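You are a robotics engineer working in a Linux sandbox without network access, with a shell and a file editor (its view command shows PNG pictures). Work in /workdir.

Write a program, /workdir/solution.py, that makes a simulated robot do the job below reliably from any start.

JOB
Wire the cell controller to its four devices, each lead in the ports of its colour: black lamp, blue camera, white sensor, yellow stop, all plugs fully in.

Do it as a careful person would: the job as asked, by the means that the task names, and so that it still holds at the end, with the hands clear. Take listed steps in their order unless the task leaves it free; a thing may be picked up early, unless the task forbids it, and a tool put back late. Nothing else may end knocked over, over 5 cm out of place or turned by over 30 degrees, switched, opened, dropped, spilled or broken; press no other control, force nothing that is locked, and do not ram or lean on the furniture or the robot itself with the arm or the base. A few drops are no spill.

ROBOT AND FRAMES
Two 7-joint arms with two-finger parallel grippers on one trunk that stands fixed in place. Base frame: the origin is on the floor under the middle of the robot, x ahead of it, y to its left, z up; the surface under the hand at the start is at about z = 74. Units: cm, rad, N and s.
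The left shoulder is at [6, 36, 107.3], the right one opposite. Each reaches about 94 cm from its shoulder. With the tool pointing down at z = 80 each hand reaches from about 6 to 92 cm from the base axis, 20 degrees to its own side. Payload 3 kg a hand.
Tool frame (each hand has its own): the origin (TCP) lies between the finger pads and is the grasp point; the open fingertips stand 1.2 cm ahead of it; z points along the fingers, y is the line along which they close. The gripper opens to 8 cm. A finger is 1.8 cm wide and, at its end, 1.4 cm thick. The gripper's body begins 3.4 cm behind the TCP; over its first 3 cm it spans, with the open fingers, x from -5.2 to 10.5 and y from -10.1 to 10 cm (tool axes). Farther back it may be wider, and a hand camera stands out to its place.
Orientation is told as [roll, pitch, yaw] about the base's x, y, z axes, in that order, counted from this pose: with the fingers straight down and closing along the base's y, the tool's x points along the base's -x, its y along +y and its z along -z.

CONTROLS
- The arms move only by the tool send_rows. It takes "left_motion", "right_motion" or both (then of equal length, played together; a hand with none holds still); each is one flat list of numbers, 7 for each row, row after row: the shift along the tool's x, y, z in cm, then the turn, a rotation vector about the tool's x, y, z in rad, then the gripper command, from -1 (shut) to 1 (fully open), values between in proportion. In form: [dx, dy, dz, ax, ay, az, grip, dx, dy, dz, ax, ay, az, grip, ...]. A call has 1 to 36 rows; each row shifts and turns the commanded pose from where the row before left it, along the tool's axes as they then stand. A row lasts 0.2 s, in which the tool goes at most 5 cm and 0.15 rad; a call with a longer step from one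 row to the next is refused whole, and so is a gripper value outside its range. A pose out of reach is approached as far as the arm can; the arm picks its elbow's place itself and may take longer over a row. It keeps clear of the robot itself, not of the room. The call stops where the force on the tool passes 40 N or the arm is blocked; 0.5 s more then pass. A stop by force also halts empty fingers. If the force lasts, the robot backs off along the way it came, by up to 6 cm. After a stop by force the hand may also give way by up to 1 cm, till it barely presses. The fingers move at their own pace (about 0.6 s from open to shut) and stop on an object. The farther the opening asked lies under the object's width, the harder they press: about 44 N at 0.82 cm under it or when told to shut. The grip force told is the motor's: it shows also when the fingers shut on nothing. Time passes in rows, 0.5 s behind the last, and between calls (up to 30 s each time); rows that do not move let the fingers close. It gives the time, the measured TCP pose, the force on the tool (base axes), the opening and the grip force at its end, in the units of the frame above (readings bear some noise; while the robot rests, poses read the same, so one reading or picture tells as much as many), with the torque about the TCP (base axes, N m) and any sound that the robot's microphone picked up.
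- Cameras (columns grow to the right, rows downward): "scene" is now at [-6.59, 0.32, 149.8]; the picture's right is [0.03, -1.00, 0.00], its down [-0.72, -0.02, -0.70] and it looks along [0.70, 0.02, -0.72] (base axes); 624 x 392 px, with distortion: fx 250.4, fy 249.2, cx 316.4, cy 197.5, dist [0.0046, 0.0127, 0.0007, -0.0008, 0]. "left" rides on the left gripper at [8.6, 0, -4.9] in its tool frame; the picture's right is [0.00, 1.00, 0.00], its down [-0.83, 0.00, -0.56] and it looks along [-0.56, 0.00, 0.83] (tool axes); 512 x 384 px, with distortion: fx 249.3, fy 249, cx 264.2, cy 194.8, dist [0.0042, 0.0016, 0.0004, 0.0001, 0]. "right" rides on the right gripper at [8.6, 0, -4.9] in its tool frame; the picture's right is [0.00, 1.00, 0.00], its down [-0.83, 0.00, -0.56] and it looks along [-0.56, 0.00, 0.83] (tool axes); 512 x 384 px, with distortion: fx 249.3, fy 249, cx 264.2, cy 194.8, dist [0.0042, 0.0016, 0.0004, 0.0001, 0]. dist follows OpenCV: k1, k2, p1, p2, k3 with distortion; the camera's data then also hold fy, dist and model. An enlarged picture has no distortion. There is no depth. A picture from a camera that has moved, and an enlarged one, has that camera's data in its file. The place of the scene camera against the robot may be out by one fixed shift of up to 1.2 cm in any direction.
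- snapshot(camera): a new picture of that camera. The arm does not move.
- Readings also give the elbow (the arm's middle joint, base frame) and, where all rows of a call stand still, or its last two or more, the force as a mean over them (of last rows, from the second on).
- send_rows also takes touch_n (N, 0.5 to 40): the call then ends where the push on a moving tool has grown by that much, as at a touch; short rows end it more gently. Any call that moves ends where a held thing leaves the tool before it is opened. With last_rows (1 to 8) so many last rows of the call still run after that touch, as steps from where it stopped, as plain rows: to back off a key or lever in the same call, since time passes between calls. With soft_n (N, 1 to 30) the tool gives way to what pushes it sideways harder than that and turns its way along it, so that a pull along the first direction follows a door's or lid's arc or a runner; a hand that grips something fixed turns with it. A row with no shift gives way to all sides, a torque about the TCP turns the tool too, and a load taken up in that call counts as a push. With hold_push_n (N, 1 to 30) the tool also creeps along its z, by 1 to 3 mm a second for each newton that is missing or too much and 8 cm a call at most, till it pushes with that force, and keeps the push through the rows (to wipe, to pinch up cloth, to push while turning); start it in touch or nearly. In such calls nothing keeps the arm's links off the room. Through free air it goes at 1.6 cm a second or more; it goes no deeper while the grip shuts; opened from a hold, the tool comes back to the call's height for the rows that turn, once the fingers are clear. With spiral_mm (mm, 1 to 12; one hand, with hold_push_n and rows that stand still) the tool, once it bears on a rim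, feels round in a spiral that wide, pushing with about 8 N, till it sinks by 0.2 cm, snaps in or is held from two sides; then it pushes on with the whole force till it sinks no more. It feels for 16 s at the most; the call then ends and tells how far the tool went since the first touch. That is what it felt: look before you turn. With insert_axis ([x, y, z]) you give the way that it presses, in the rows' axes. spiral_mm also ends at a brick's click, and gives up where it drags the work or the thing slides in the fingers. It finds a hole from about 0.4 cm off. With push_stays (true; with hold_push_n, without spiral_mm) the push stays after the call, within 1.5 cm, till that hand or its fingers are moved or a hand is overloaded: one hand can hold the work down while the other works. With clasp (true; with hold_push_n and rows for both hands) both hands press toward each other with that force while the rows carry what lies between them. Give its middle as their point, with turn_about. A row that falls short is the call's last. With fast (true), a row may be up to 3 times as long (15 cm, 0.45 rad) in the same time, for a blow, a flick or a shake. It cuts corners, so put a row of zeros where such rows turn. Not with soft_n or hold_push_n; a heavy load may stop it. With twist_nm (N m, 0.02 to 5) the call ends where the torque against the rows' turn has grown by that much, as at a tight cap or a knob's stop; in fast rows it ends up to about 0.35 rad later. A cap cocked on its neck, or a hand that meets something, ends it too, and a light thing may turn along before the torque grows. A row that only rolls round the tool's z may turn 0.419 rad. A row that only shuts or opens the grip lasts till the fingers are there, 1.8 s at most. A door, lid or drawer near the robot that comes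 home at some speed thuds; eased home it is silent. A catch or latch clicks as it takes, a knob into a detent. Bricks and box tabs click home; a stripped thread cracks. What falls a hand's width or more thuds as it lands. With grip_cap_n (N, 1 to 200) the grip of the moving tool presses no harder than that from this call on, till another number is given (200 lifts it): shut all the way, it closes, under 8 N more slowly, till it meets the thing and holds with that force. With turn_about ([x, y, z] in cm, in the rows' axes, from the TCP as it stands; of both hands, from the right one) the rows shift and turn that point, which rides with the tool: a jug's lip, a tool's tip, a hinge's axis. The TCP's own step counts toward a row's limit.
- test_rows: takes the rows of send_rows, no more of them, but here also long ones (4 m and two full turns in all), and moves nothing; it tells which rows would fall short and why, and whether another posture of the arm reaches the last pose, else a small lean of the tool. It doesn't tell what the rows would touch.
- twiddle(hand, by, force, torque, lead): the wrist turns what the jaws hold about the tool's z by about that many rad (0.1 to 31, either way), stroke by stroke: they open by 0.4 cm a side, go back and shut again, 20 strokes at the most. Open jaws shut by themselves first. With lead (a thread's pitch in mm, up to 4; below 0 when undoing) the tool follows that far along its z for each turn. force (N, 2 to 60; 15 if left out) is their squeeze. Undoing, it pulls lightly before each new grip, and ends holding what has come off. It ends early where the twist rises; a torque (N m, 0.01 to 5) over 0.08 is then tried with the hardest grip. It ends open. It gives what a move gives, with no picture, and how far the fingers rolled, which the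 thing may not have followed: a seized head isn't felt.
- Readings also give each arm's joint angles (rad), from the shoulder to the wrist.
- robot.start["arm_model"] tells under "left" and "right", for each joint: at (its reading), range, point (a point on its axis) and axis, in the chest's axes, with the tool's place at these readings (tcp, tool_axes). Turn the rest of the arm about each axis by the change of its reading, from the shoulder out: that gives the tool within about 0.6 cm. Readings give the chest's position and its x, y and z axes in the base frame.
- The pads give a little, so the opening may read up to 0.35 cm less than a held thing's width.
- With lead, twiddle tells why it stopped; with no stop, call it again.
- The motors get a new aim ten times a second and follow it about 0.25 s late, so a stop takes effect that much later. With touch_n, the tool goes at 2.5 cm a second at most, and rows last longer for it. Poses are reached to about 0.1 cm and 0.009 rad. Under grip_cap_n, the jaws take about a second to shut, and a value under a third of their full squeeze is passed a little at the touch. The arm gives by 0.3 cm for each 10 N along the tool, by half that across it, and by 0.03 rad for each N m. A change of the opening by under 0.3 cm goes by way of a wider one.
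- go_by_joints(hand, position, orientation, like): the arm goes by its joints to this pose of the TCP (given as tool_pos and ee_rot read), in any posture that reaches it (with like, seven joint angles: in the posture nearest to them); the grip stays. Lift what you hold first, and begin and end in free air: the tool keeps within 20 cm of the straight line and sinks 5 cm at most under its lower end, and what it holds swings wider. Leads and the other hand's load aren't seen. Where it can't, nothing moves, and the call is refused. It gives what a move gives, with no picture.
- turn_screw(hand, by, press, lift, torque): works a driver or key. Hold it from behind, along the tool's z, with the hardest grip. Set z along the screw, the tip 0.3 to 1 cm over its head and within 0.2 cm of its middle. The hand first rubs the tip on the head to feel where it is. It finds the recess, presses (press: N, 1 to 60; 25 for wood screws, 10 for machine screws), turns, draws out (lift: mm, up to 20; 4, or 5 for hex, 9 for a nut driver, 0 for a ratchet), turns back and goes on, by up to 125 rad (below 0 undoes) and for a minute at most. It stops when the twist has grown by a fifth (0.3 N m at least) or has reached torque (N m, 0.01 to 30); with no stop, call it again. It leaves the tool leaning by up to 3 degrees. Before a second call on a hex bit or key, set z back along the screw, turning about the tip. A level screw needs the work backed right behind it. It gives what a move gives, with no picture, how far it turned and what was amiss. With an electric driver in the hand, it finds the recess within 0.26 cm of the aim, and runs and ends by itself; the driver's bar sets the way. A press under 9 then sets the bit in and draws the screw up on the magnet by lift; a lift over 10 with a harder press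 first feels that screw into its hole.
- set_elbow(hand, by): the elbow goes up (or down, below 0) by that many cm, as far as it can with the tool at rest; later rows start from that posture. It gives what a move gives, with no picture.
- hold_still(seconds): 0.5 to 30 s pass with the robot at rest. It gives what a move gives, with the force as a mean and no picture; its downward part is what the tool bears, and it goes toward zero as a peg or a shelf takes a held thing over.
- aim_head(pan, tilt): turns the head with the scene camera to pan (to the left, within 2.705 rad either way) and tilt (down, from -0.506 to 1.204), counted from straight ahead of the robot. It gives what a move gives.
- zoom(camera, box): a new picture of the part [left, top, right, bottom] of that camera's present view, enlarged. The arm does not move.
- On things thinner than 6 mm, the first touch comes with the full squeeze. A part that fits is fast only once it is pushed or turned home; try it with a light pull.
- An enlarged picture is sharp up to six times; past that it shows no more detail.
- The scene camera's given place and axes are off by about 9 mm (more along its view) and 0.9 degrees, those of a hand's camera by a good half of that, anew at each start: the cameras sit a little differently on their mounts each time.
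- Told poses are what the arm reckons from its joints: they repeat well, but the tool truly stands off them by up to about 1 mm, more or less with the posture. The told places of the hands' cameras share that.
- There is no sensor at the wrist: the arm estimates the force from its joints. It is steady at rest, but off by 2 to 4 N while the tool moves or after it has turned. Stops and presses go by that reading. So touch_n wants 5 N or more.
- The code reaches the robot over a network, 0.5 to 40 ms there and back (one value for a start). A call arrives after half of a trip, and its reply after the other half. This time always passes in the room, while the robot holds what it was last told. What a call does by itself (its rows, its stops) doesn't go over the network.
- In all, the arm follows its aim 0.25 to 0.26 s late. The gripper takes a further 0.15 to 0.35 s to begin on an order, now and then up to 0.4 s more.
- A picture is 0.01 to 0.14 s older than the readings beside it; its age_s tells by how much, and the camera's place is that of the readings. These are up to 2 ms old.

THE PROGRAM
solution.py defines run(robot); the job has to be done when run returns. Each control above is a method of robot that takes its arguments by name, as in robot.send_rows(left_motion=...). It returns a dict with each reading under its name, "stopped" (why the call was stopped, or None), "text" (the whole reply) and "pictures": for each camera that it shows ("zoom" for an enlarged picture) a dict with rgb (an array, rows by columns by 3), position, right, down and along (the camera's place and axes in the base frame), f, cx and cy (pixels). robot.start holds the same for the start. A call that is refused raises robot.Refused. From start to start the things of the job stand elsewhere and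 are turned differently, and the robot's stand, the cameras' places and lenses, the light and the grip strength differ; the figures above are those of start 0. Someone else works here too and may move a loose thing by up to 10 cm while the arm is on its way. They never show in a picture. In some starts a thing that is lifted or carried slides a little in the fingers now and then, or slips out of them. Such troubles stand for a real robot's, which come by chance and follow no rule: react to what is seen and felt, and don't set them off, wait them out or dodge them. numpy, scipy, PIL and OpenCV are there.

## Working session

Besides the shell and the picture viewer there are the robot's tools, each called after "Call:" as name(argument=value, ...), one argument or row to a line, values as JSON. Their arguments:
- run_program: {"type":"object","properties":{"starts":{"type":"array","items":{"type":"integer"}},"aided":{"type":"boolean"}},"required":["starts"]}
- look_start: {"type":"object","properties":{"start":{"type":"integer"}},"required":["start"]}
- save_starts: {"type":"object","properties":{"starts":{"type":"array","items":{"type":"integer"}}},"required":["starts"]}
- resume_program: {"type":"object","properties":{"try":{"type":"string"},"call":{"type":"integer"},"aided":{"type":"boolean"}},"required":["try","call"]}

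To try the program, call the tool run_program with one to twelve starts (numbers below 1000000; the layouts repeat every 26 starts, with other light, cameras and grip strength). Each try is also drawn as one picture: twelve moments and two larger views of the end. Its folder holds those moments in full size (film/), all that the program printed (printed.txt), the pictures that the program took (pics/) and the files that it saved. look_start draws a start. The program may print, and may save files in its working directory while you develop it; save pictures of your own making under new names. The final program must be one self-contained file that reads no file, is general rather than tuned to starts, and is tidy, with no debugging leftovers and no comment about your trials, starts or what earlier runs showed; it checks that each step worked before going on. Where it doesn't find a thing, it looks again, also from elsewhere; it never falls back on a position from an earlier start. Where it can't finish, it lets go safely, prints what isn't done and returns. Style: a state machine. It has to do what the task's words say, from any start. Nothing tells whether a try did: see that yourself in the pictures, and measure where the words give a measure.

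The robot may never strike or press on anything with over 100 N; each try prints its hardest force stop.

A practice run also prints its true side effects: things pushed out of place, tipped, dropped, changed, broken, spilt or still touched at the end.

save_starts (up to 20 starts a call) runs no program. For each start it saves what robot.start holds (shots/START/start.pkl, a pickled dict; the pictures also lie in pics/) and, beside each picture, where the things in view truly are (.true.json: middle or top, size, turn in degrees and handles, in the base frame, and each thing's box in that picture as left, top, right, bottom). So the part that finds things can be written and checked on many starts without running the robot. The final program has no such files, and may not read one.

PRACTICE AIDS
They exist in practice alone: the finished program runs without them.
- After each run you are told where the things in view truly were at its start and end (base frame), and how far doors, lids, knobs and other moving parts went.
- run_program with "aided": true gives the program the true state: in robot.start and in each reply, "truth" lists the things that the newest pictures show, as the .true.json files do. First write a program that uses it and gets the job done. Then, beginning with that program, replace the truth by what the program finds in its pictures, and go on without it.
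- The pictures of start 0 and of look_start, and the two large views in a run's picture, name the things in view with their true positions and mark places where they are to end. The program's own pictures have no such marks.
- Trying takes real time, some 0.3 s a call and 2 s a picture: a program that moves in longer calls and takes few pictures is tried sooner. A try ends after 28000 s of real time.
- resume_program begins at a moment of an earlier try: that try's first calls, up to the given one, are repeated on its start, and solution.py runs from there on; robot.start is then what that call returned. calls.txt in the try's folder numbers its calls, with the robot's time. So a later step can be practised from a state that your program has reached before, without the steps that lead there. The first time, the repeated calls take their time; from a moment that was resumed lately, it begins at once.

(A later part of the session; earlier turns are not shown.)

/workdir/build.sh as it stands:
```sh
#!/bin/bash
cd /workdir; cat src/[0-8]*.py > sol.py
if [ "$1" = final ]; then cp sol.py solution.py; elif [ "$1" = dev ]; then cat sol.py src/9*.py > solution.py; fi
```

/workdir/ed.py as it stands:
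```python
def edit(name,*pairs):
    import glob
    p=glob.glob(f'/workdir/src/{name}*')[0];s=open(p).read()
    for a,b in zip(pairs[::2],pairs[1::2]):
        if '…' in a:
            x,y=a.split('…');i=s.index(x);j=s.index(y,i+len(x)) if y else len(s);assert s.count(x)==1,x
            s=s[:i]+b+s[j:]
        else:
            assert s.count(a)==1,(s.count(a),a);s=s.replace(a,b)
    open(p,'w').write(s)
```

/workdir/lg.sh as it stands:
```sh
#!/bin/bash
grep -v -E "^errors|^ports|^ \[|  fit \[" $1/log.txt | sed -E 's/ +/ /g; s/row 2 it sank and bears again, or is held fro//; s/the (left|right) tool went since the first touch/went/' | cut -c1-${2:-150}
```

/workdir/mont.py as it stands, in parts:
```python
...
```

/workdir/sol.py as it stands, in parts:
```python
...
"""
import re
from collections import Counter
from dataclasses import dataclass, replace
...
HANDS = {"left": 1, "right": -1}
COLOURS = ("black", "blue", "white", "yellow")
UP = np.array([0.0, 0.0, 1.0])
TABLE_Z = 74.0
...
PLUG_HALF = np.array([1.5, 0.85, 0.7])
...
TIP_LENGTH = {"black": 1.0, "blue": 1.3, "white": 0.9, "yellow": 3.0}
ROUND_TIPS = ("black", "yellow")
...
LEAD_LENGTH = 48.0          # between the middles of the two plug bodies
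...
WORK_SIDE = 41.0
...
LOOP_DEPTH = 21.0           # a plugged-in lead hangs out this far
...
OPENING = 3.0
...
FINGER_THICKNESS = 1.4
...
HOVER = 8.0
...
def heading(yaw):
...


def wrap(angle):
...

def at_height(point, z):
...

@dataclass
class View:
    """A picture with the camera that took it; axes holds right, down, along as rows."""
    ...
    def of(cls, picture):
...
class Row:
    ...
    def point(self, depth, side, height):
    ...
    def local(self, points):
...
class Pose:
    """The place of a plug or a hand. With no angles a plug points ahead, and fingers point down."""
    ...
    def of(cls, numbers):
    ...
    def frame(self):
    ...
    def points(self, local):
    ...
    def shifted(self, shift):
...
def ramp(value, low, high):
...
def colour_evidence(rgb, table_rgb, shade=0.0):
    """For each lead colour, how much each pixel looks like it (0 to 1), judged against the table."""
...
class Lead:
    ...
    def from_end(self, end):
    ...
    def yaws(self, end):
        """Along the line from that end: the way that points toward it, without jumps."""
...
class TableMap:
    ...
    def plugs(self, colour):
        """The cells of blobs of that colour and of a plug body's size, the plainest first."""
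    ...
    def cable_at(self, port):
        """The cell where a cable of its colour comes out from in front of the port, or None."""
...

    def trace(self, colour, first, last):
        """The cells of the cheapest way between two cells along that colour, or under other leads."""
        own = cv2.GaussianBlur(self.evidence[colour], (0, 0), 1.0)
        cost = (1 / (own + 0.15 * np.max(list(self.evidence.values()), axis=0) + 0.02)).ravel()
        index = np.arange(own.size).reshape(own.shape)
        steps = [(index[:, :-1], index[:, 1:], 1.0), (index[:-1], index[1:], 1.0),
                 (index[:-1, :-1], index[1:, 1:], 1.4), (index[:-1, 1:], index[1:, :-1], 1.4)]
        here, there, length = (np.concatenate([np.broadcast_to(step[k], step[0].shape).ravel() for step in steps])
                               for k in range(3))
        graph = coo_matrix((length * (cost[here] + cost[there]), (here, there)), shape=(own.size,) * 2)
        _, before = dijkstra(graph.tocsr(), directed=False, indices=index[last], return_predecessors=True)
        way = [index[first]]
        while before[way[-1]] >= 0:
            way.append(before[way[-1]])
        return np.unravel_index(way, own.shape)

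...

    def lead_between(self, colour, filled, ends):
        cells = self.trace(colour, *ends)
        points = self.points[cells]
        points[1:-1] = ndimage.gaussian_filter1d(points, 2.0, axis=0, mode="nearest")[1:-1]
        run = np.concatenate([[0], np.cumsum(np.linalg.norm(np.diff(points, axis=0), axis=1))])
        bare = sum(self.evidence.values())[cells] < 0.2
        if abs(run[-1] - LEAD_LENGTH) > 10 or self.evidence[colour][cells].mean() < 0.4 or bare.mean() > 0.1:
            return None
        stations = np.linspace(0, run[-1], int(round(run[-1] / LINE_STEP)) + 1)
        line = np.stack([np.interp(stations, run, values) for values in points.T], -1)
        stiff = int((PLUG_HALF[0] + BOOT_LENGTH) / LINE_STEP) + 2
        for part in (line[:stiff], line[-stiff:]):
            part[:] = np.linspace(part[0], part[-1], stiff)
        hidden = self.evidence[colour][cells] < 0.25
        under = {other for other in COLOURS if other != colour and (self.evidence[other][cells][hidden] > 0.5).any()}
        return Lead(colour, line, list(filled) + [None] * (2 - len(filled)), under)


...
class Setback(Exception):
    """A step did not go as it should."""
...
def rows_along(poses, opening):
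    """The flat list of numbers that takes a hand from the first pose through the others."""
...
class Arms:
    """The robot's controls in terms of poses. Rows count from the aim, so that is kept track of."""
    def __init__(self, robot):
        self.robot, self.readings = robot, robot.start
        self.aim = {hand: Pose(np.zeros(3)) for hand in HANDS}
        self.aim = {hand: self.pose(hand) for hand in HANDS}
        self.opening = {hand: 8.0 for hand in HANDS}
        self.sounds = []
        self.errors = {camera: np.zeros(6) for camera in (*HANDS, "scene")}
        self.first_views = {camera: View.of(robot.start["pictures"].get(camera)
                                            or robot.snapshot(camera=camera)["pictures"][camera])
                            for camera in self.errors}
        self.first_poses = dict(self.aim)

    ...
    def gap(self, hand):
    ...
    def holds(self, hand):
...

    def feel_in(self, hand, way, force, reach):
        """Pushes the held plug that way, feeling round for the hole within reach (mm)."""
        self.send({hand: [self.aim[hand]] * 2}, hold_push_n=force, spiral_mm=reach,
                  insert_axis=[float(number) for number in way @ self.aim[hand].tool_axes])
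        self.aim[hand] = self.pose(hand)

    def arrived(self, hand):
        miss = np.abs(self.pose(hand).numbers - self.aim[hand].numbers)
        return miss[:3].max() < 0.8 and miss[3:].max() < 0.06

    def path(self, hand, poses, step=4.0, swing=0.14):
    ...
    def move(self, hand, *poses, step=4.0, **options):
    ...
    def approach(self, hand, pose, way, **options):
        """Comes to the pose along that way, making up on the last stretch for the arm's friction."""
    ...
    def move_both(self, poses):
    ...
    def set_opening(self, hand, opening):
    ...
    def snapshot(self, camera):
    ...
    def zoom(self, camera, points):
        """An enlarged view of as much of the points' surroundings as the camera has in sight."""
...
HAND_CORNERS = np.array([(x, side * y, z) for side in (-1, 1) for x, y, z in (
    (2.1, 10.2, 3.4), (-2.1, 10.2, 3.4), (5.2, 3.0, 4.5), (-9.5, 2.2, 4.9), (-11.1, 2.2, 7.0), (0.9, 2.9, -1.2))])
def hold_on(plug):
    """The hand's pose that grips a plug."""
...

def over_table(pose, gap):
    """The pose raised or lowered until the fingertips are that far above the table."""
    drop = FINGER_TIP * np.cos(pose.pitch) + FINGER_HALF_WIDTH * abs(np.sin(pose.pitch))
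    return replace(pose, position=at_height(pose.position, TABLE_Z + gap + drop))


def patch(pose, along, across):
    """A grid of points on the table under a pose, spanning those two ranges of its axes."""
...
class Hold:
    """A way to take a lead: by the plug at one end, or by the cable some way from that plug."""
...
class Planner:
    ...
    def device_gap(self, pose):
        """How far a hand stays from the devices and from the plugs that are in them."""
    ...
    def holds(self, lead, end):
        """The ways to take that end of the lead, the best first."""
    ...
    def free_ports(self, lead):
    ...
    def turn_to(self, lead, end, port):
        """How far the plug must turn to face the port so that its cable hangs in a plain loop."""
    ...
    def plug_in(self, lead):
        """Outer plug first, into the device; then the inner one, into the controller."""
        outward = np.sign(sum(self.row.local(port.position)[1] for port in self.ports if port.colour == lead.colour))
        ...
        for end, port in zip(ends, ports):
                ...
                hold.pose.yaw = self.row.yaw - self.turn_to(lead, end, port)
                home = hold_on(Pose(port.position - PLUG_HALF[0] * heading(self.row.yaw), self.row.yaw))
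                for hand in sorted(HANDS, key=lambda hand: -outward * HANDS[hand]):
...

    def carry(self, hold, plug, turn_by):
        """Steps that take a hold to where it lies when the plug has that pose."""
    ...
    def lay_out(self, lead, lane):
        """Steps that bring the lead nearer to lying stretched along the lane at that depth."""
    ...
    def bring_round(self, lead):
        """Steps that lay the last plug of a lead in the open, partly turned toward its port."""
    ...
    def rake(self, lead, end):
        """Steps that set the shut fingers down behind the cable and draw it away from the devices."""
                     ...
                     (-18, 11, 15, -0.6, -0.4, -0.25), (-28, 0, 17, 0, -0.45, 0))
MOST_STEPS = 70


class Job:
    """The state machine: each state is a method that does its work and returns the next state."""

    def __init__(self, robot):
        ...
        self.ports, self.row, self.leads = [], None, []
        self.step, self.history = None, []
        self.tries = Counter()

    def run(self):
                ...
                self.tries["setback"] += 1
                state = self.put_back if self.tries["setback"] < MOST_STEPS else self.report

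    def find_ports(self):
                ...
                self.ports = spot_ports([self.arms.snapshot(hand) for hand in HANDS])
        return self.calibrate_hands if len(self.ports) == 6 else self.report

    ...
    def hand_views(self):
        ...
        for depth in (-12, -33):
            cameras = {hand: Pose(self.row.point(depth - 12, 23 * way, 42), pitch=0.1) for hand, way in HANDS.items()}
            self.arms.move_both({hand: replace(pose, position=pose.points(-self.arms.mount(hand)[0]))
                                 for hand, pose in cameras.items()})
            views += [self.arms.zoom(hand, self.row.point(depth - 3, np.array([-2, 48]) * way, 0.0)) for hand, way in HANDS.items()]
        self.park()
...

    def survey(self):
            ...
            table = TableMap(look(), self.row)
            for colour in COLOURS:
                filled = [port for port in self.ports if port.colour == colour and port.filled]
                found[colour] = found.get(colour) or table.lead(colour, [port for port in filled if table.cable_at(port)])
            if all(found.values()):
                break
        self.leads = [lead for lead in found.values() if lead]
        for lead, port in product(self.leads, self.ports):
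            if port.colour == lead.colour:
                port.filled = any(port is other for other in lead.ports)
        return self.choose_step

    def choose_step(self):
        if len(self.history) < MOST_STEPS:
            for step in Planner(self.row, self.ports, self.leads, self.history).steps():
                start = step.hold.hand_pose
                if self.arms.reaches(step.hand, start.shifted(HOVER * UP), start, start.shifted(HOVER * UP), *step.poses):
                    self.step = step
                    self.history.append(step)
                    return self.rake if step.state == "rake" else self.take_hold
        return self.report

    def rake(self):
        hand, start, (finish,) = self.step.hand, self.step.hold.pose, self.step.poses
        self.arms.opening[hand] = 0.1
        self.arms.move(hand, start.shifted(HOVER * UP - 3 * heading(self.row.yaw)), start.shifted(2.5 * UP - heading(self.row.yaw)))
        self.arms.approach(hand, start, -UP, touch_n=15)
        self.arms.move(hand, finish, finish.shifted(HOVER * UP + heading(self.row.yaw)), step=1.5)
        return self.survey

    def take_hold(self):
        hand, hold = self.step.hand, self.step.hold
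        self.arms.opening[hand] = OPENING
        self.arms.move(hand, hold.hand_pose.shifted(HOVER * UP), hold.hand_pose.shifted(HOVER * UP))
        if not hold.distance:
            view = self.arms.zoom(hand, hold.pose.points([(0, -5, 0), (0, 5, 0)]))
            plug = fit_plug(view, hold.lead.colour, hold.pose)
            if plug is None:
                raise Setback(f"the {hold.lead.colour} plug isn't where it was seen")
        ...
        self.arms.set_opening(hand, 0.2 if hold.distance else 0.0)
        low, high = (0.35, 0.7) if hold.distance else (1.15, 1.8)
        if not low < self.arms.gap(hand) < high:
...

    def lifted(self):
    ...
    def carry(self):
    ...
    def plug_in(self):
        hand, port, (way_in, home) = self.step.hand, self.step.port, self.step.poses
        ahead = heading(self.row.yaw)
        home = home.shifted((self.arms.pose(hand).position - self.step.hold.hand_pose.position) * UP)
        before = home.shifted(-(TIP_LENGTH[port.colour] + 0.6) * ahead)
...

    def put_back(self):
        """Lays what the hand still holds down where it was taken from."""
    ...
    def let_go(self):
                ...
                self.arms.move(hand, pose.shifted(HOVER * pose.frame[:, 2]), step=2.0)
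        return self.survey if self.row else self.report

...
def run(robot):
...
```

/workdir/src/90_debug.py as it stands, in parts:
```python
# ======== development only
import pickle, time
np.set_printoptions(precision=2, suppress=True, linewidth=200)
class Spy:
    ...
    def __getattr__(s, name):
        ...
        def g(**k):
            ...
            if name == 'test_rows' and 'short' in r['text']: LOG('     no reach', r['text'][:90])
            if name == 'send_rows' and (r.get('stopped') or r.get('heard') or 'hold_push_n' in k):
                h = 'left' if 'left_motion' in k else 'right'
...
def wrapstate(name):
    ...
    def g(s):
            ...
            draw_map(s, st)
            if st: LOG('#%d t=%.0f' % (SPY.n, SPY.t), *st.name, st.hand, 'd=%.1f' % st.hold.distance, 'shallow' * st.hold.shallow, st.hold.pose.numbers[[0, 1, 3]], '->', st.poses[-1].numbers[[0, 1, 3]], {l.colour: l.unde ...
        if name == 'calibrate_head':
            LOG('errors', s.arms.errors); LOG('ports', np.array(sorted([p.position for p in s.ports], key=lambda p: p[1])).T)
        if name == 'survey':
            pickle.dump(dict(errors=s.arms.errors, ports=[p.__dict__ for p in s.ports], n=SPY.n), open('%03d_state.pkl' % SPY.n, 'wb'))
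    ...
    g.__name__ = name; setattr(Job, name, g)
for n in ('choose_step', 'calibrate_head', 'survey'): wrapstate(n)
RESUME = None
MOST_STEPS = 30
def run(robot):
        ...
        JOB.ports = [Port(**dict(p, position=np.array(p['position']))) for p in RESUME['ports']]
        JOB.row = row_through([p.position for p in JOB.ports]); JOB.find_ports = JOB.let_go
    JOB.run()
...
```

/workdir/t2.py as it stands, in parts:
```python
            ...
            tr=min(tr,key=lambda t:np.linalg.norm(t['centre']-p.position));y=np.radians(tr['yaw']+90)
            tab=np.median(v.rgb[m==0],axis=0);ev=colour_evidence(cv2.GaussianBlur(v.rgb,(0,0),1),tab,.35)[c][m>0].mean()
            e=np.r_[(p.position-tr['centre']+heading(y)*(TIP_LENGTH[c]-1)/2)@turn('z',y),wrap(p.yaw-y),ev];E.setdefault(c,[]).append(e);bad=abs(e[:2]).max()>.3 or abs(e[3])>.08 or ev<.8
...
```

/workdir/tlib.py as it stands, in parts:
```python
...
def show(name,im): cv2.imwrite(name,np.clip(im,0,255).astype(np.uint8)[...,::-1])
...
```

View /workdir/v/a.png

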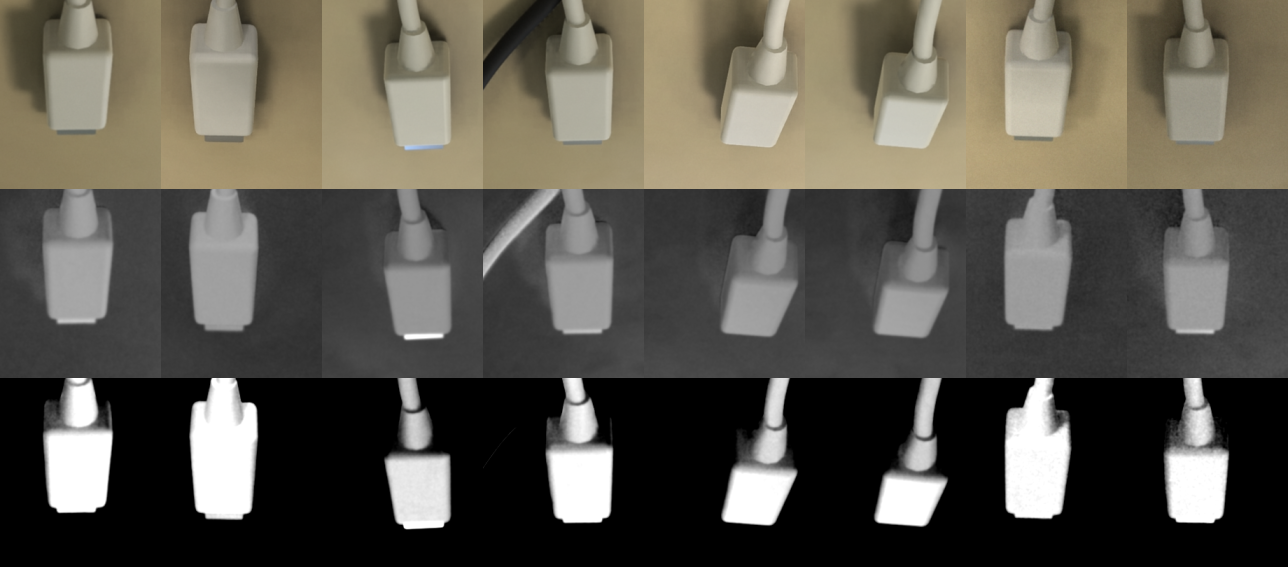

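```bash
cd /workdir && cp -r src src_011 && cat > e1.py <<'EOF'
from ed import edit
edit('00','DEVICE_HEIGHT = 8.5\n\n','', 'LANE_WIDTH = 6.5','LANES = (-38.0, -31.5, -25.0)   # depths at which leads wait for their turn')
edit('30','def colour_evidence(rgb, table_rgb, shade=0.0):','def colour_evidence(rgb, table_rgb, close=False):',
'    coolness = blue - red\n','    coolness = blue - red\n    shade, pale = (0.35, (0.03, 0.14)) if close else (0.0, (0.08, 0.24))\n',
'ramp(coolness, 0.08, 0.24)','ramp(coolness, *pale)',
'np.arange(-WORK_SIDE - 7, WORK_SIDE + 7, self.PIXEL)','np.arange(-WORK_SIDE - 14, WORK_SIDE + 14, self.PIXEL)')
edit('40','shade=0.35','close=True')
edit('50','''    def send(self, paths, **options):…    def feel_in(''','''    def call(self, control, **arguments):
        reply = getattr(self.robot, control)(**arguments)
        self.sounds += re.findall("snap|pop", str(reply.get("heard")))
        return reply

    def send(self, paths, **options):
        motions = {f"{hand}_motion": rows_along([self.aim[hand]] + path, self.opening[hand]) for hand, path in paths.items()}
        self.readings = self.call("send_rows", **motions, **options)
        self.aim.update({hand: path[-1] for hand, path in paths.items()})

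    def unwind(self, hand):
        """Over many moves the shoulder winds toward its stop; this takes it back, with the hand in free air."""
        angles, pose = self.readings[f"{hand}_joint angles"], self.aim[hand]
        if max(abs(angles[0]), abs(angles[2]), 2 * abs(angles[4])) > 0.6:
            self.readings = self.call("go_by_joints", hand=hand, position=pose.position.tolist(),
                                      orientation=Rotation.from_matrix(pose.frame).as_euler("xyz").tolist(), like=PLAIN_POSTURE)
            if not self.arrived(hand):
                self.aim[hand] = self.pose(hand)

''',
'''self.robot.test_rows(**{f"{hand}_motion": rows})["text"]''','''self.call("test_rows", **{f"{hand}_motion": rows})["text"]''',
'''View.of(self.robot.snapshot(camera=camera)["pictures"][camera]).corrected''','''View.of(self.call("snapshot", camera=camera)["pictures"][camera]).corrected''',
'self.robot.zoom(camera=camera,','self.call("zoom", camera=camera,')
edit('00','HOVER = 8.0','HOVER = 8.0\nPLAIN_POSTURE = [0.0, -0.3, 0.0, 2.3, 0.0, 0.9, 0.0]')
edit('60','''        waiting = sorted((lead for lead in loose if…    def holds(self, lead, end):''','''        waiting = [lead for lead in loose if len(lead.loose_ends) == 2]
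        covers = {lead.colour: sum(other.colour in lead.under for other in waiting) for lead in waiting}
        in_the_way = [lead for lead in waiting if self.in_the_way(lead)]
        if len(in_the_way) > 1:
            for lead in sorted(in_the_way, key=lambda lead: (not self.moves_of(lead), covers[lead.colour], self.depths(lead).mean())):
                yield from self.lay_out(lead, self.free_lane(lead, np.array(LANES)))
        for lead in sorted(waiting, key=lambda lead: (not self.in_the_way(lead), covers[lead.colour], -self.depths(lead).mean())):
            if all(self.plug_hold(lead, end) for end in lead.loose_ends):
                yield from self.plug_in(lead)
            yield from self.lay_out(lead, self.free_lane(lead, np.arange(-LOOP_DEPTH + 2.5, LANES[0] - 2, -1.0)))

    def moves_of(self, lead):
        return sum(step.name == ("carry", lead.colour) for step in self.history)

    def in_the_way(self, lead):
        """Whether the loops of other leads would come to lie on this one, and moving it is still worth trying."""
        depths = self.depths(lead)
        return max(depths[0], depths[-1], depths.max() - 4) > -LOOP_DEPTH and self.moves_of(lead) < 8

    def free_lane(self, lead, depths):
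        """The first of these depths along which the lead can lie well clear of the others."""
        room = self.room(lead, self.row.point(depths[:, None], np.arange(-WORK_SIDE, WORK_SIDE), 0.0))
        crowding = (np.maximum(5 - room, 0) ** 2).mean() if np.ndim(room) == 0 else None
        return depths[np.argmin(crowding + 0.1 * np.abs(depths - depths[0]))]

    def finger_room(self, lead, plug):
        width = OPENING / 2 + FINGER_THICKNESS
        return self.room(lead, patch(plug, (-2.0, 0.4), (-width, width)))

    def plug_hold(self, lead, end, shallow=False):
        plug = Pose(at_height(lead.from_end(end)[0], TABLE_Z + PLUG_HALF[2]), wrap(lead.yaws(end)[0]))
        hold = Hold(lead, end, 0.0, plug, shallow)
        return hold if (shallow or self.finger_room(lead, plug) > 0) and self.device_gap(hold.hand_pose) > 0.7 else None

''',
'''        room = self.room(lead, self.row.point(depths[:, None], np.arange(-WORK_SIDE, WORK_SIDE), 0.0))
        crowding = (np.maximum(5 - room, 0) ** 2).mean() if np.ndim(room) == 0 else None
''','''        lanes = self.row.point(depths[:, None], np.arange(-WORK_SIDE + 10, WORK_SIDE - 10), 0.0)
        crowding = (np.maximum(5.5 - self.room(lead, lanes[:, :, None]), 0) ** 2).mean(1)
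''',
'''    def bring_round(self, lead):…    def rake(''','''    def bring_round(self, lead):
        """Steps that swing the last plug of a lead, at full stretch, to an open place on the side of its port."""
        (end,), (port,) = lead.loose_ends, self.free_ports(lead)
        anchor = at_height(lead.ports[1 - end].position - 8 * heading(self.row.yaw), TABLE_Z + PLUG_HALF[2])
        way = np.sign(port.position[1] - anchor[1])
        places = [Pose(anchor + (LEAD_LENGTH - 9.5) * heading(yaw), yaw) for yaw in self.row.yaw + way * np.arange(1.7, 2.5, 0.03)]
        plug = max(places, key=lambda place: min(self.finger_room(lead, place), self.device_gap(hold_on(place)), 3.0))
        for hold in self.holds(lead, end):
            whole_turn = None if hold.distance else self.turn_to(lead, end, port) + plug.yaw - self.row.yaw
            yield from self.carry(hold, plug, whole_turn)
            if whole_turn:
                yield from self.carry(hold, plug, whole_turn / 2)
        yield from self.rake(lead, end)

''',
'''            for hold in self.holds(lead, end):
                yield from self.carry(hold, Pose(self.row.point(lane, way * side, 0.0), self.row.yaw + way * np.pi / 2), None)
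''','''            for hold, yaw in product(self.holds(lead, end), (1.5, 1.15)):
                yield from self.carry(hold, Pose(self.row.point(lane, way * side, 0.0), self.row.yaw + way * yaw), None)
''')
edit('70','''        if away:
            self.arms.move_both(away)
''','''        if away:
            self.arms.move_both(away)
        for hand in away:
            self.arms.unwind(hand)
''')
edit('90',"    if not r: LOG('     #%d miss' % SPY.n, s.pose(h).numbers - s.aim[h].numbers)","    if not r: LOG('     #%d miss' % SPY.n, s.pose(h).numbers - s.aim[h].numbers, s.readings[h + '_joint angles'], re.findall('joint [\\d, ]+ at its end', s.readings['text']))",
"            if name == 'test_rows' and","            if name == 'go_by_joints': LOG('  fit [ unwind', JOB.arms.readings[k['hand'] + '_joint angles'], r[k['hand'] + '_joint angles'], r['time'] - JOB.arms.readings['time'], r['stopped'])\n            if name == 'test_rows' and",
"r['text'][:90]","r['text'][:130].replace(' would fall short', '').replace('(1 is at the shoulder)', '')")
EOF
python3 e1.py && ./build.sh dev && sed -i 's/tab,.35)/tab,True)/' t2.py && python3 t2.py runs/009* runs/010* runs/011*
```

```text
runs/011_start1/067_hover.pkl black [-0.193  0.231 -0.1    1.649  0.834]
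runs/011_start1/082_hover.pkl black [ 0.099 -0.107 -0.1   -1.13   0.819]
runs/011_start1/277_hover.pkl black [-0.119  0.196 -0.1   -0.584  0.816]
runs/011_start1/294_hover.pkl black [ 0.046  0.202 -0.1    1.656  0.836]
runs/011_start13/337_hover.pkl white [ 0.169  0.114 -0.3    0.008  0.792]
runs/011_start13/345_hover.pkl white [ 0.243  0.07  -0.3    0.009  0.799]
runs/011_start13/353_hover.pkl white [ 0.207 -0.103 -0.3    0.027  0.724]
runs/011_start13/361_hover.pkl white [ 0.215 -0.085 -0.3    0.02   0.723]
yellow 17 [-0.139  0.078  0.     0.004  0.941] [0.07  0.096 0.    0.008 0.019]
blue 18 [-0.084  0.06   0.     0.002  0.931] [0.098 0.096 0.    0.02  0.01 ]
black 24 [-0.107  0.097 -0.021  0.067  0.908] [0.092 0.104 0.041 0.539 0.039]
white 25 [ 0.038  0.042 -0.064  0.001  0.928] [0.144 0.103 0.109 0.01  0.077]
```

```bash
cd /workdir && cat > e2.py <<'EOF'
from ed import edit
edit('50','        self.sounds = []\n','        self.latched = 0\n',
'''        reply = getattr(self.robot, control)(**arguments)
        self.sounds += re.findall("snap|pop", str(reply.get("heard")))
''','''        """Uses a control, and keeps count of the plugs that were heard to snap in and to pop out."""
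        reply = getattr(self.robot, control)(**arguments)
        heard = str(reply.get("heard"))
        self.latched += heard.count("snap") - heard.count("pop")
''',
'''    def feel_in(self, hand, way, force, reach):…    def arrived(''','''    def feel_in(self, hand, way, force, reach):
        """Pushes the held plug that way, feeling round for the hole within reach (mm); tells whether it snapped in."""
        before = self.latched
        self.send({hand: [self.aim[hand]] * 2}, hold_push_n=force, spiral_mm=reach,
                  insert_axis=(way @ self.aim[hand].tool_axes).tolist())
        self.aim[hand] = self.pose(hand)
        return self.latched > before

''')
edit('00','import re\n','')
edit('30','''    def trace(self, colour, first, last):
        """The cells of the cheapest way between two cells along that colour, or under other leads."""
''','''    def ways_to(self, colour, cell):
        """For every cell, the cost and the next cell of the cheapest way there along that colour or under other leads."""
''','''        _, before = dijkstra(graph…    def lead(''','''        return dijkstra(graph.tocsr(), directed=False, indices=index[cell], return_predecessors=True)

    def trace(self, colour, first, last):
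        _, onward = self.ways_to(colour, last)
        way = [np.ravel_multi_index(first, self.depth.shape)]
        while onward[way[-1]] >= 0:
            way.append(onward[way[-1]])
        return np.unravel_index(way, self.depth.shape)

''','''    def lead_between(self, colour, filled, ends):''','''    def part_of_lead(self, colour, filled):
        """As much of a lead as can be followed from one end, where its other plug doesn't show."""
        for cell in filter(None, [self.cable_at(port) for port in filled] or self.plugs(colour)):
            cost = self.ways_to(colour, cell)[0].reshape(self.depth.shape)
            gain = np.linalg.norm(self.points - self.points[cell], axis=-1) - cost / 40
            lead = self.lead_between(colour, filled, [cell, np.unravel_index(gain.argmax(), gain.shape)], 25)
            if lead:
                return lead
        return None

    def lead_between(self, colour, filled, ends, leeway=10):''','abs(run[-1] - LEAD_LENGTH) > 10','abs(run[-1] - LEAD_LENGTH) > leeway')
edit('70','''        self.step, self.history = None, []
''','''        self.step, self.history, self.pressed = None, [], []
''','self.tries["setback"] < MOST_STEPS else','self.tries["setback"] < 2 * MOST_STEPS else',
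'''        self.leads = [lead for lead in found.values() if lead]…    def choose_step(''','''        for colour in COLOURS:
            if not found[colour] and len(self.filled(colour)) < 2:
                found[colour] = table.part_of_lead(colour, self.filled(colour))
        self.leads = [lead for lead in found.values() if lead]
        for lead, port in product(self.leads, self.ports):
            if port.colour == lead.colour:
                port.filled = port in lead.ports
        return self.check_latches

    def filled(self, *colours):
        return [port for port in self.ports if port.filled and port.colour in colours]

    def check_latches(self):
        """A plug that was heard to pop may still sit in its port: they are pressed in turn till it has snapped in again."""
        self.step = None
        filled = self.filled(*COLOURS)
        doubtful = [port for port in filled if port not in self.pressed]
        if self.arms.latched < len(filled) and doubtful:
            self.pressed.append(min(doubtful, key=lambda port: port.colour != self.history[-1].hold.lead.colour))
            return self.press_home
        self.arms.latched, self.pressed = len(filled), []
        return self.choose_step

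    def press_home(self):
        port, ahead = self.pressed[-1], heading(self.row.yaw)
        hand = max(HANDS, key=lambda hand: HANDS[hand] * port.position[1])
        pose = home_pose(port, self.row).shifted(-0.3 * ahead)
        self.arms.opening[hand] = OPENING
        self.arms.move(hand, pose.shifted(HOVER * pose.frame[:, 2]))
        self.arms.approach(hand, pose, -pose.frame[:, 2], touch_n=10)
        self.arms.set_opening(hand, 0.0)
        port.filled = self.arms.gap(hand) > PLUG_GAPS[0]
        if port.filled:
            self.arms.feel_in(hand, ahead, 20, 2)
        return self.let_go

''','''                filled = [port for port in self.ports if port.colour == colour and port.filled]
                found[colour] = found.get(colour) or table.lead(colour, [port for port in filled if table.cable_at(port)])
''','''                found[colour] = found.get(colour) or table.lead(colour, list(filter(table.cable_at, self.filled(colour))))
''','(0.35, 0.7) if hold.distance else (1.15, 1.8)','CABLE_GAPS if hold.distance else PLUG_GAPS',
'MOST_STEPS = 70','''MOST_STEPS = 70

# What the gap between the fingers reads when they hold a cable or a plug.
CABLE_GAPS = (0.35, 0.7)
PLUG_GAPS = (1.15, 1.8)
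ON_EDGE_GAP = 1.47''',
'''        ahead = heading(self.row.yaw)
        home = home.shifted(…    def put_back(''','''        ahead, on_edge = heading(self.row.yaw), self.arms.gap(hand) < ON_EDGE_GAP
        if on_edge and port.colour not in ROUND_TIPS:
            return self.tip_over
        plug_height = TABLE_Z + PLUG_HALF[1 if on_edge else 2]
        home = replace(home, position=at_height(home.position, port.position[2] + SAG + self.arms.pose(hand).position[2] - plug_height))
        before = home.shifted(-(TIP_LENGTH[port.colour] + 0.6) * ahead)
        self.arms.move(hand, self.lifted(), way_in, before.shifted(-2.5 * ahead), step=2.5)
        self.arms.approach(hand, before, ahead, touch_n=15)
        if not (self.arms.feel_in(hand, ahead, 20, 7) or self.arms.holds(hand) and self.arms.feel_in(hand, ahead, 28, 4)):
            raise Setback(f"the {port.colour} plug did not snap in")
        port.filled = True
        return self.let_go

    def tip_over(self):
        """A flat plug that lies on its edge doesn't fit its port: it is rolled over and let go."""
        self.tries["tip over"] += 1
        roll = 0.75 * (-1) ** self.tries["tip over"]
        pose = replace(self.lifted(), roll=roll)
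        pose = pose.shifted(-max(self.row.local(pose.points(HAND_CORNERS))[:, 0].max() + 8, 0) * heading(self.row.yaw))
        self.arms.move(self.step.hand, self.lifted(), replace(pose, roll=0.0), pose,
                       pose.shifted((TABLE_Z + 2 - pose.points(HAND_CORNERS)[:, 2].min()) * UP), step=2.0)
        return self.let_go

''','return self.survey if self.row else self.report','return self.survey if self.row else self.find_ports',
'''        return self.calibrate_hands if len(self.ports) == 6 else self.report''','''        return self.calibrate_hands if len(self.ports) == 6 and self.tries["calibration"] < 3 else self.report''',
'np.array([-2, 48]) * way','np.array([-2, WORK_SIDE + 14]) * way','23 * way, 42)','25 * way, 42)')
edit('00','HOVER = 8.0\n','HOVER = 8.0\nSAG = 0.1\n')
edit('20','@dataclass\nclass Port','@dataclass(eq=False)\nclass Port')
edit('60','def over_table(','''def home_pose(port, row):
    """The hand's pose that grips the plug in a port."""
    return hold_on(Pose(port.position - PLUG_HALF[0] * heading(row.yaw), row.yaw))


def over_table(''','home = hold_on(Pose(port.position - PLUG_HALF[0] * heading(self.row.yaw), self.row.yaw))','home = home_pose(port, self.row)')
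edit('90','import pickle, time','import pickle, time, re','''_zoom = Arms.zoom…_arr = ''','''_feel = Arms.feel_in
def feel_in(s, h, way, force, reach):
    r = _feel(s, h, way, force, reach)
    port = JOB.step.port if JOB.step else JOB.pressed[-1]
    LOG('     %s' % ('SNAP' if r else 'NO SNAP'), s.pose(h).position - home_pose(port, JOB.row).position, s.gap(h))
    return r
Arms.feel_in = feel_in
''',"(r.get('stopped') or r.get('heard') or 'hold_push_n' in k):","(r.get('stopped') or r.get('heard') or 'hold_push_n' in k) and not ('hold_push_n' in k and r.get('heard') == 'snap') and not (k.get('touch_n') == 10 and 'as much as was asked' in str(r.get('stopped'))):",
"{l.colour: l.under for l in s.leads if l.under and l.loose_ends}","' '.join('%s<%s' % (l.colour[2], ''.join(c[2] for c in l.under)) for l in s.leads if l.under and l.loose_ends).translate(str.maketrans('auil', 'KBWY'))",
"        if name == 'survey':","        if name in ('press_home', 'tip_over'): LOG('#%d' % SPY.n, name)\n        if name == 'survey':","'calibrate_head', 'survey')","'calibrate_head', 'survey', 'press_home', 'tip_over')",
"JOB.find_ports = JOB.let_go","JOB.find_ports = JOB.let_go; JOB.arms.latched = sum(p.filled for p in JOB.ports)")
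EOF
python3 e2.py && ./build.sh dev && python3 -m pyflakes sol.py 2>/dev/null; python3 t4.py 'runs/011_start13/*_map.pkl' | tail -5
```

```text
runs/011_start13/342_map.pkl [('white', array([0.8, 0.5]), np.float64(0.13))] []
runs/011_start13/350_map.pkl [('white', array([0.8, 0.5]), np.float64(0.13))] []
runs/011_start13/358_map.pkl [('white', array([0.8, 0.5]), np.float64(0.13))] []
runs/011_start13/366_map.pkl [('white', array([0.8, 0.5]), np.float64(0.13))] []
31 maps
```

Call:
run_program(
  starts=[13,3],
  aided=true,
)

```text
start 13: the program ran to its end; ended at 656 s after 409 calls; force stops 0; side effects: none; picture: runs/013_start13/film.png
truly, at the start (base frame, cm): yellow lead middle [67.4, -12.9, 74.3]; yellow plug middle [73.3, 11.4, 74.7], turned -16.0 degrees; yellow plug middle [61.2, -37.2, 74.7], turned 169.0 degrees; blue lead middle [64.0, -6.7, 74.4]; blue plug middle [60.3, 17.1, 74.7], turned 9.0 degrees; blue plug middle [69.1, -30.3, 74.7], turned -168.0 degrees; black lead middle [69.3, 7.6, 74.4]; black plug middle [74.6, 30.8, 74.7], turned -9.0 degrees; black plug middle [59.3, -13.8, 74.7], turned 141.0 degrees; white lead middle [72.4, -1.4, 74.3]; white plug middle [71.9, 22.5, 74.8], turned 7.0 degrees; white plug middle [72.5, -25.3, 74.7], turned -180.0 degrees; palm cover middle [57.0, -52.9, 74.4], turned -2.0 degrees; thumb nut middle [67.5, -51.5, 74.7], turned 90.0 degrees
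truly, at the end (base frame, cm): yellow lead middle [64.6, -16.5, 75.9]; yellow plug middle [76.5, -3.0, 78.0], turned -90.0 degrees; yellow plug middle [76.5, -30.0, 78.0], turned -90.0 degrees; blue lead middle [63.3, 14.6, 75.8]; blue plug middle [75.6, 20.0, 78.0], turned -90.0 degrees; blue plug middle [75.6, 8.7, 77.9], turned -90.0 degrees; black lead middle [64.6, 16.5, 75.8]; black plug middle [75.5, 30.0, 78.0], turned -89.0 degrees; black plug middle [75.5, 3.0, 78.0], turned -90.0 degrees; white lead middle [63.3, -14.8, 76.0]; white plug middle [75.5, -8.7, 78.0], turned -90.0 degrees; white plug middle [75.4, -20.0, 78.0], turned -90.0 degrees; palm cover middle [57.0, -52.9, 74.4], turned -2.0 degrees; thumb nut middle [67.5, -51.5, 74.7], turned 90.0 degrees; gripper palm middle [55.7, -65.0, 76.0], turned -87.0 degrees; thumb nut middle [73.7, -51.5, 74.7], turned 90.0 degrees
solution.py:1262: SyntaxWarning: invalid escape sequence '\d'
  if not r: LOG('     #%d miss' % SPY.n, s.pose(h).numbers - s.aim[h].numbers, s.readings[h + '_joint angles'], re.findall('joint [\d, ]+ at its end', s.readings['text']))
take_hold: the fingers did not shut on the black lead alone
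All eight plugs are in.
steps 25 setbacks 1

start 3: the program ran to its end; ended at 400 s after 242 calls; force stops 0; side effects: none; picture: runs/013_start3/film.png
truly, at the start (base frame, cm): yellow lead middle [50.0, 2.5, 74.3]; yellow plug middle [50.7, 27.5, 74.7], turned -2.0 degrees; yellow plug middle [48.9, -22.4, 74.7], turned 178.0 degrees; blue lead middle [70.1, 13.4, 74.3]; blue plug middle [66.4, 37.1, 74.7], turned 5.0 degrees; blue plug middle [75.3, -10.2, 74.7], turned -169.0 degrees; black lead middle [60.5, 1.9, 74.3]; black plug middle [60.6, 25.9, 74.7], turned -1.0 degrees; black plug middle [60.1, -22.1, 74.7], turned 179.0 degrees; white lead middle [69.0, 1.8, 74.4]; white plug middle [72.8, 25.4, 74.7], turned -11.0 degrees; white plug middle [66.7, -22.0, 74.7], turned 175.0 degrees; palm cover middle [57.0, -47.9, 74.4], turned -2.0 degrees; thumb nut middle [67.5, -46.5, 74.7], turned 90.0 degrees; thumb nut middle [73.7, -46.5, 74.7], turned 90.0 degrees
truly, at the end (base frame, cm): yellow lead middle [64.6, -11.5, 75.9]; yellow plug middle [76.5, 2.0, 78.0], turned -90.0 degrees; yellow plug middle [76.5, -25.0, 78.0], turned -90.0 degrees; blue lead middle [63.7, 19.0, 75.8]; blue plug middle [75.6, 25.0, 78.0], turned -90.0 degrees; blue plug middle [75.6, 13.7, 77.9], turned -90.0 degrees; black lead middle [64.5, 21.7, 76.1]; black plug middle [75.5, 35.0, 78.0], turned -90.0 degrees; black plug middle [75.5, 8.0, 78.0], turned -91.0 degrees; white lead middle [63.3, -9.6, 76.0]; white plug middle [75.4, -3.7, 78.0], turned -90.0 degrees; white plug middle [75.5, -15.0, 78.0], turned -90.0 degrees; palm cover middle [57.0, -47.9, 74.4], turned -2.0 degrees; gripper palm middle [55.7, -60.0, 76.0], turned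 -87.0 degrees; thumb nut middle [67.5, -46.5, 74.7], turned 90.0 degrees; left gripper finger middle [69.8, -54.9, 75.6], turned -90.0 degrees
solution.py:1262: SyntaxWarning: invalid escape sequence '\d'
  if not r: LOG('     #%d miss' % SPY.n, s.pose(h).numbers - s.aim[h].numbers, s.readings[h + '_joint angles'], re.findall('joint [\d, ]+ at its end', s.readings['text']))
All eight plugs are in.
steps 15 setbacks 0
```

```bash
cd /workdir; sed -i "s/re.findall('joint/re.findall(r'joint/" src/90_debug.py; ./lg.sh runs/013_start13 130; ./lg.sh runs/013_start3 130; grep -h unwind runs/013_start13/log.txt | head -5;  grep -c unwind runs/013_start13/log.txt; python3 mont.py v/a.png 5 0.56 runs/013_start13/map*.png
```

```text
#21 t=23 carry blue left d=0.0 [60.62 17.14 1.76] -> [38.97 19.42 1.5 ] K<W B<K W<Y Y<BK 
#37 t=50 carry blue right d=7.0 [ 59.94 -14.95 -0.86] -> [ 38.57 -22. -1.5 ] K<W B<K W<Y Y<B 
 gap 0.39 z 75.34
#52 t=75 carry yellow right d=0.0 [ 61.67 -35.46 -1.46] -> [ 52.02 -33.17 -1.5 ] K<W B<K W<Y 
 gap 1.66 z 75.67
#68 t=101 carry yellow left d=11.5 [65.99 -0.45 1.13] -> [51.22 3.96 1.5 ] K<W B<K W<Y 
 gap 0.41 z 75.39
#83 t=123 rake white left d=17.0 [72.29 6.03 0. ] -> [61.03 6.02 0. ] K<WY B<K 
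#91 t=137 carry white right d=9.0 [ 67.24 -15.64 -0.84] -> [ 44.92 -14.1 -1.5 ] K<WY B<K 
 gap 0.41 z 75.42
#106 t=158 carry white left d=0.0 shallow [67.42 17.95 0.79] -> [45.46 25.93 1.5 ] K<WY B<K Y<W 
#122 t=183 carry black left d=16.0 [67.1 15.6 0.83] -> [57.39 13.38 1.5 ] K<WY B<K 
 gap 0.41 z 75.35
#136 t=202 carry black left d=0.0 [62.61 29.14 1.7 ] -> [58.46 28.44 1.5 ] K<WY B<K 
 no reach right hand: row 4, 5, 6, 7 (row 4: joint 7 at its end ; short by 8.5 cm and 0.524 rad; anot
#153 t=224 carry black right d=11.0 [53.91 -1.48 3.41] -> [57.77 -8.79 4.78] K<WY B<K 
 gap 0.39 z 75.33
#169 t=257 carry black right d=6.0 [54.8 -9.43 2.77] -> [ 58.13 -15.98 4.78] K<Y B<WK 
 gap 0.39 z 75.36
#185 t=290 carry black right d=4.0 [ 59.06 -17.77 -1.82] -> [ 58.28 -20.57 -1.5 ] B<WK 
 gap 0.39 z 75.37
#200 t=312 plug_in black left d=0.0 [58.42 23.14 1.37] -> [74.81 30.13 0. ] B<WK 
 SNAP [-0.12 -0.01 0.14] 1.63
#216 t=337 carry black right d=5.0 [58.15 -3.3 -1.99] -> [63.73 -2.96 -1.73] B<WK 
 gap 0.35 z 75.28
!! take_hold: the fingers did not shut on the black lead alone
#229 t=356 carry black right d=4.0 [58.49 -3.53 -2.09] -> [63.57 -3.95 -1.73] B<WK 
 gap 0.39 z 75.36
#244 t=382 plug_in black left d=0.0 [63.45 -8.06 -1.68] -> [74.84 3.17 0. ] B<WK 
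 SNAP [-0.23 -0.05 0.26] 1.63
#261 t=410 plug_in yellow right d=0.0 [ 52.67 -35.67 -1.71] -> [ 74.87 -29.9 0. ] B<WK 
 gap 1.66 z 75.66
 SNAP [-0.15 -0.06 0.14] 1.66
 no reach left hand: row 6 (row 6: joint 7 at its end ; short by 5.4 cm and 0.244 rad; another postur
 no reach left hand: row 6 (row 6: joint 7 at its end ; short by 5.4 cm and 0.244 rad; another postur
#280 t=442 carry yellow right d=4.0 [52.71 3.16 1.71] -> [44.56 -5.62 2.36] B<WK 
 gap 0.39 z 75.33
#294 t=462 plug_in yellow right d=0.0 [42.24 -2.28 2.19] -> [74.84 -2.81 0. ] B<WYK W<Y 
 gap 1.66 z 75.73
 SNAP [-0.05 -0.15 0.15] 1.66
#311 t=497 carry white left d=0.0 [46.01 26.12 1.81] -> [53.47 25.43 1.5 ] B<WK 
 gap 1.66 z 75.72
#327 t=517 carry white right d=0.0 shallow [ 45.26 -21.08 -1.77] -> [ 53.51 -22.27 -1.5 ] B<W 
#343 t=538 plug_in white right d=0.0 [ 54.06 -23.07 -1.49] -> [ 74.86 -19.86 0. ] 
 gap 1.66 z 75.79
 SNAP [-0.12 -0.14 0.33] 1.63
#359 t=566 plug_in white right d=0.0 [53.42 17.13 1.68] -> [74.85 -8.53 0. ] 
 gap 1.66 z 75.7
 SNAP [ 0.12 -0.16 0.14] 1.63
#376 t=598 plug_in blue left d=0.0 [42.02 16.92 2.05] -> [74.82 20.15 0. ] 
 gap 1.66 z 75.65
 SNAP [-0.02 -0.02 0.15] 1.66
#393 t=627 plug_in blue left d=0.0 [ 43.85 -11.48 -2.11] -> [74.83 8.86 0. ] 
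 SNAP [-0.08 -0.02 0.18] 1.63
!! All eight plugs are in.
#21 t=22 carry black left d=0.0 [60.77 25.53 1.47] -> [38.92 24.83 1.5 ] B<W 
#37 t=49 carry black right d=0.0 [ 58.79 -17.67 -0.93] -> [ 38.94 -23.88 -1.5 ] B<W Y<K 
#53 t=74 rake white right d=4.0 [ 68.7 -18.11 0. ] -> [ 60.99 -18.11 0. ] B<W 
#61 t=86 carry white right d=0.0 [ 59.59 -21.67 -1.77] -> [ 45.44 -20.98 -1.5 ] B<WK 
#77 t=112 carry white left d=6.0 [65.74 14.09 0.81] -> [45.05 18.94 1.5 ] B<W Y<W 
 gap 0.4 z 75.35
#91 t=132 rake blue left d=4.0 [68.33 32.75 0. ] -> [60.97 32.74 0. ] 
#100 t=144 rake blue right d=8.0 [74.49 -1.22 0. ] -> [60.98 -1.23 0. ] 
#108 t=159 plug_in blue left d=0.0 [58.97 36.93 1.91] -> [74.77 24.94 0. ] 
 SNAP [-0.03 -0.03 0.1 ] 1.65
#124 t=186 plug_in blue left d=0.0 [ 60.99 -13.87 -1.42] -> [74.78 13.58 0. ] 
 SNAP [0.11 0.03 0.46] 1.6
#141 t=215 plug_in yellow right d=0.0 [ 49.79 -21.67 -1.46] -> [ 74.79 -24.9 0. ] 
 SNAP [ 0.13 -0.07 0.17] 1.65
#158 t=247 plug_in yellow right d=0.0 [50.58 10.73 1.71] -> [74.78 1.86 0. ] 
 SNAP [-0.23 0.2 0.15] 1.62
#175 t=280 plug_in white right d=0.0 [ 45.19 -23.47 -1.57] -> [ 74.79 -15.03 0. ] 
 SNAP [0.17 0.07 0.18] 1.65
#192 t=311 plug_in white right d=0.0 [45.98 17.93 1.93] -> [74.78 -3.82 0. ] 
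 SNAP [0.09 0.14 0.2 ] 1.65
#209 t=340 plug_in black left d=0.0 [39.38 22.52 1.48] -> [74.77 35. 0. ] 
 SNAP [-0.16 -0.03 0.13] 1.62
#226 t=369 plug_in black left d=0.0 [43.38 2.73 -1.97] -> [74.78 7.85 0. ] 
 SNAP [-0.09 0.09 0.13] 1.62
!! All eight plugs are in.
  fit [ unwind [2.239, 0.459, -2.436, 2.569, 0.48, 0.789, -0.541] [-0.271, -0.354, 0.082, 2.59, 0.103, 0.712, -0.265] 5.199999999999996 None
  fit [ unwind [2.271, 0.447, -2.466, 2.571, 0.468, 0.78, -0.531] [-0.283, -0.356, 0.098, 2.59, 0.105, 0.712, -0.262] 5.1000000000000085 None
  fit [ unwind [2.332, 0.429, -2.522, 2.576, 0.417, 0.764, -0.496] [-0.271, -0.356, 0.082, 2.592, 0.11, 0.709, -0.272] 5.3999999999999915 None
  fit [ unwind [0.679, -0.536, -0.859, 2.569, -0.527, 0.799, 0.197] [-0.279, -0.356, 0.091, 2.588, 0.11, 0.716, -0.264] 2.299999999999997 None
  fit [ unwind [0.627, -0.501, -0.812, 2.569, -0.471, 0.78, 0.162] [-0.279, -0.358, 0.093, 2.594, 0.11, 0.707, -0.267] 2.1999999999999886 None
20
```

View /workdir/v/a.png

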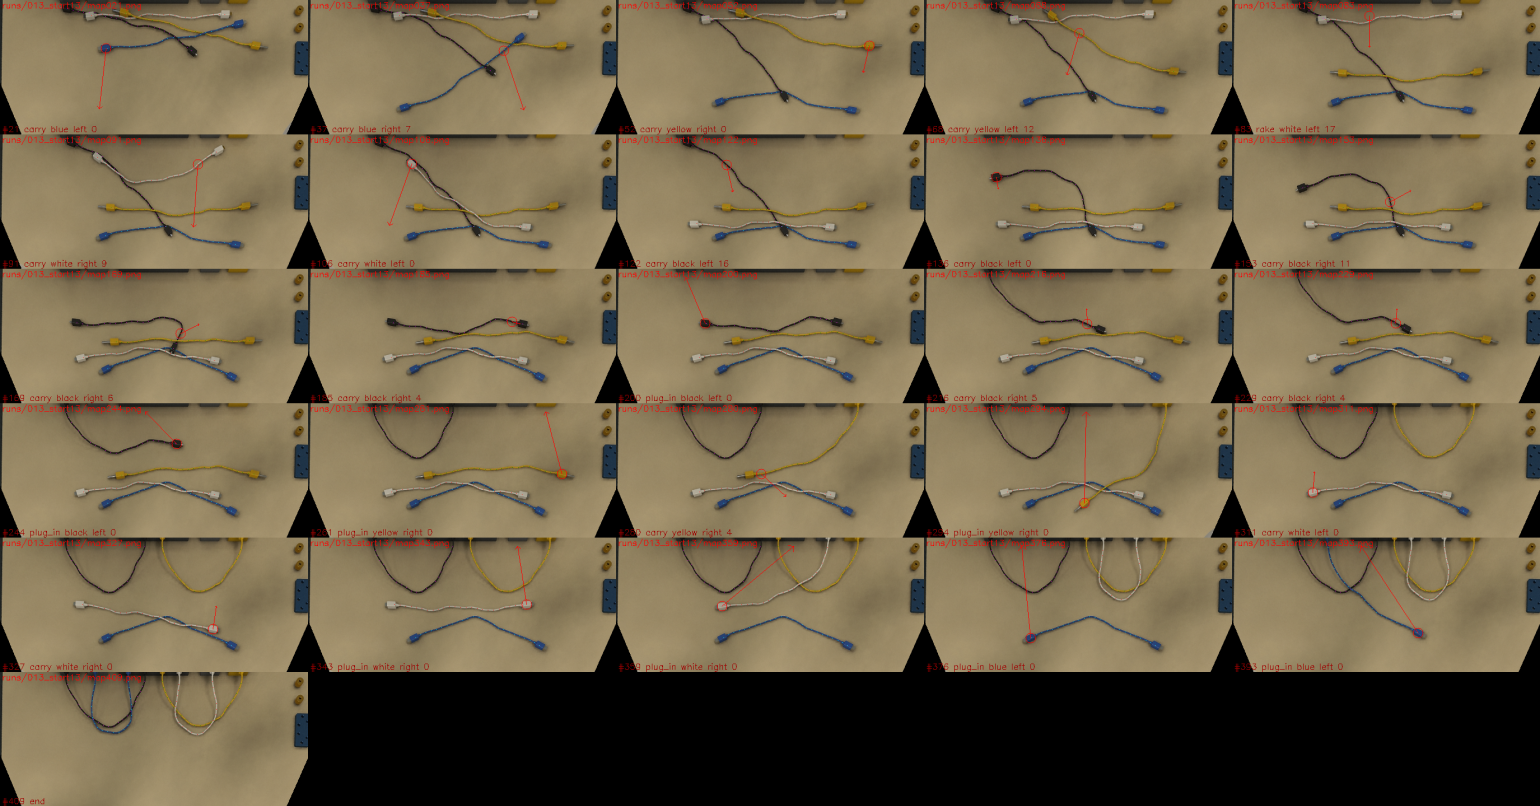

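```bash
cd /workdir && sed -i 's/^MOST_STEPS = 30/MOST_STEPS = 36/' src/90_debug.py && ./build.sh dev
```

```text
(no output)
```

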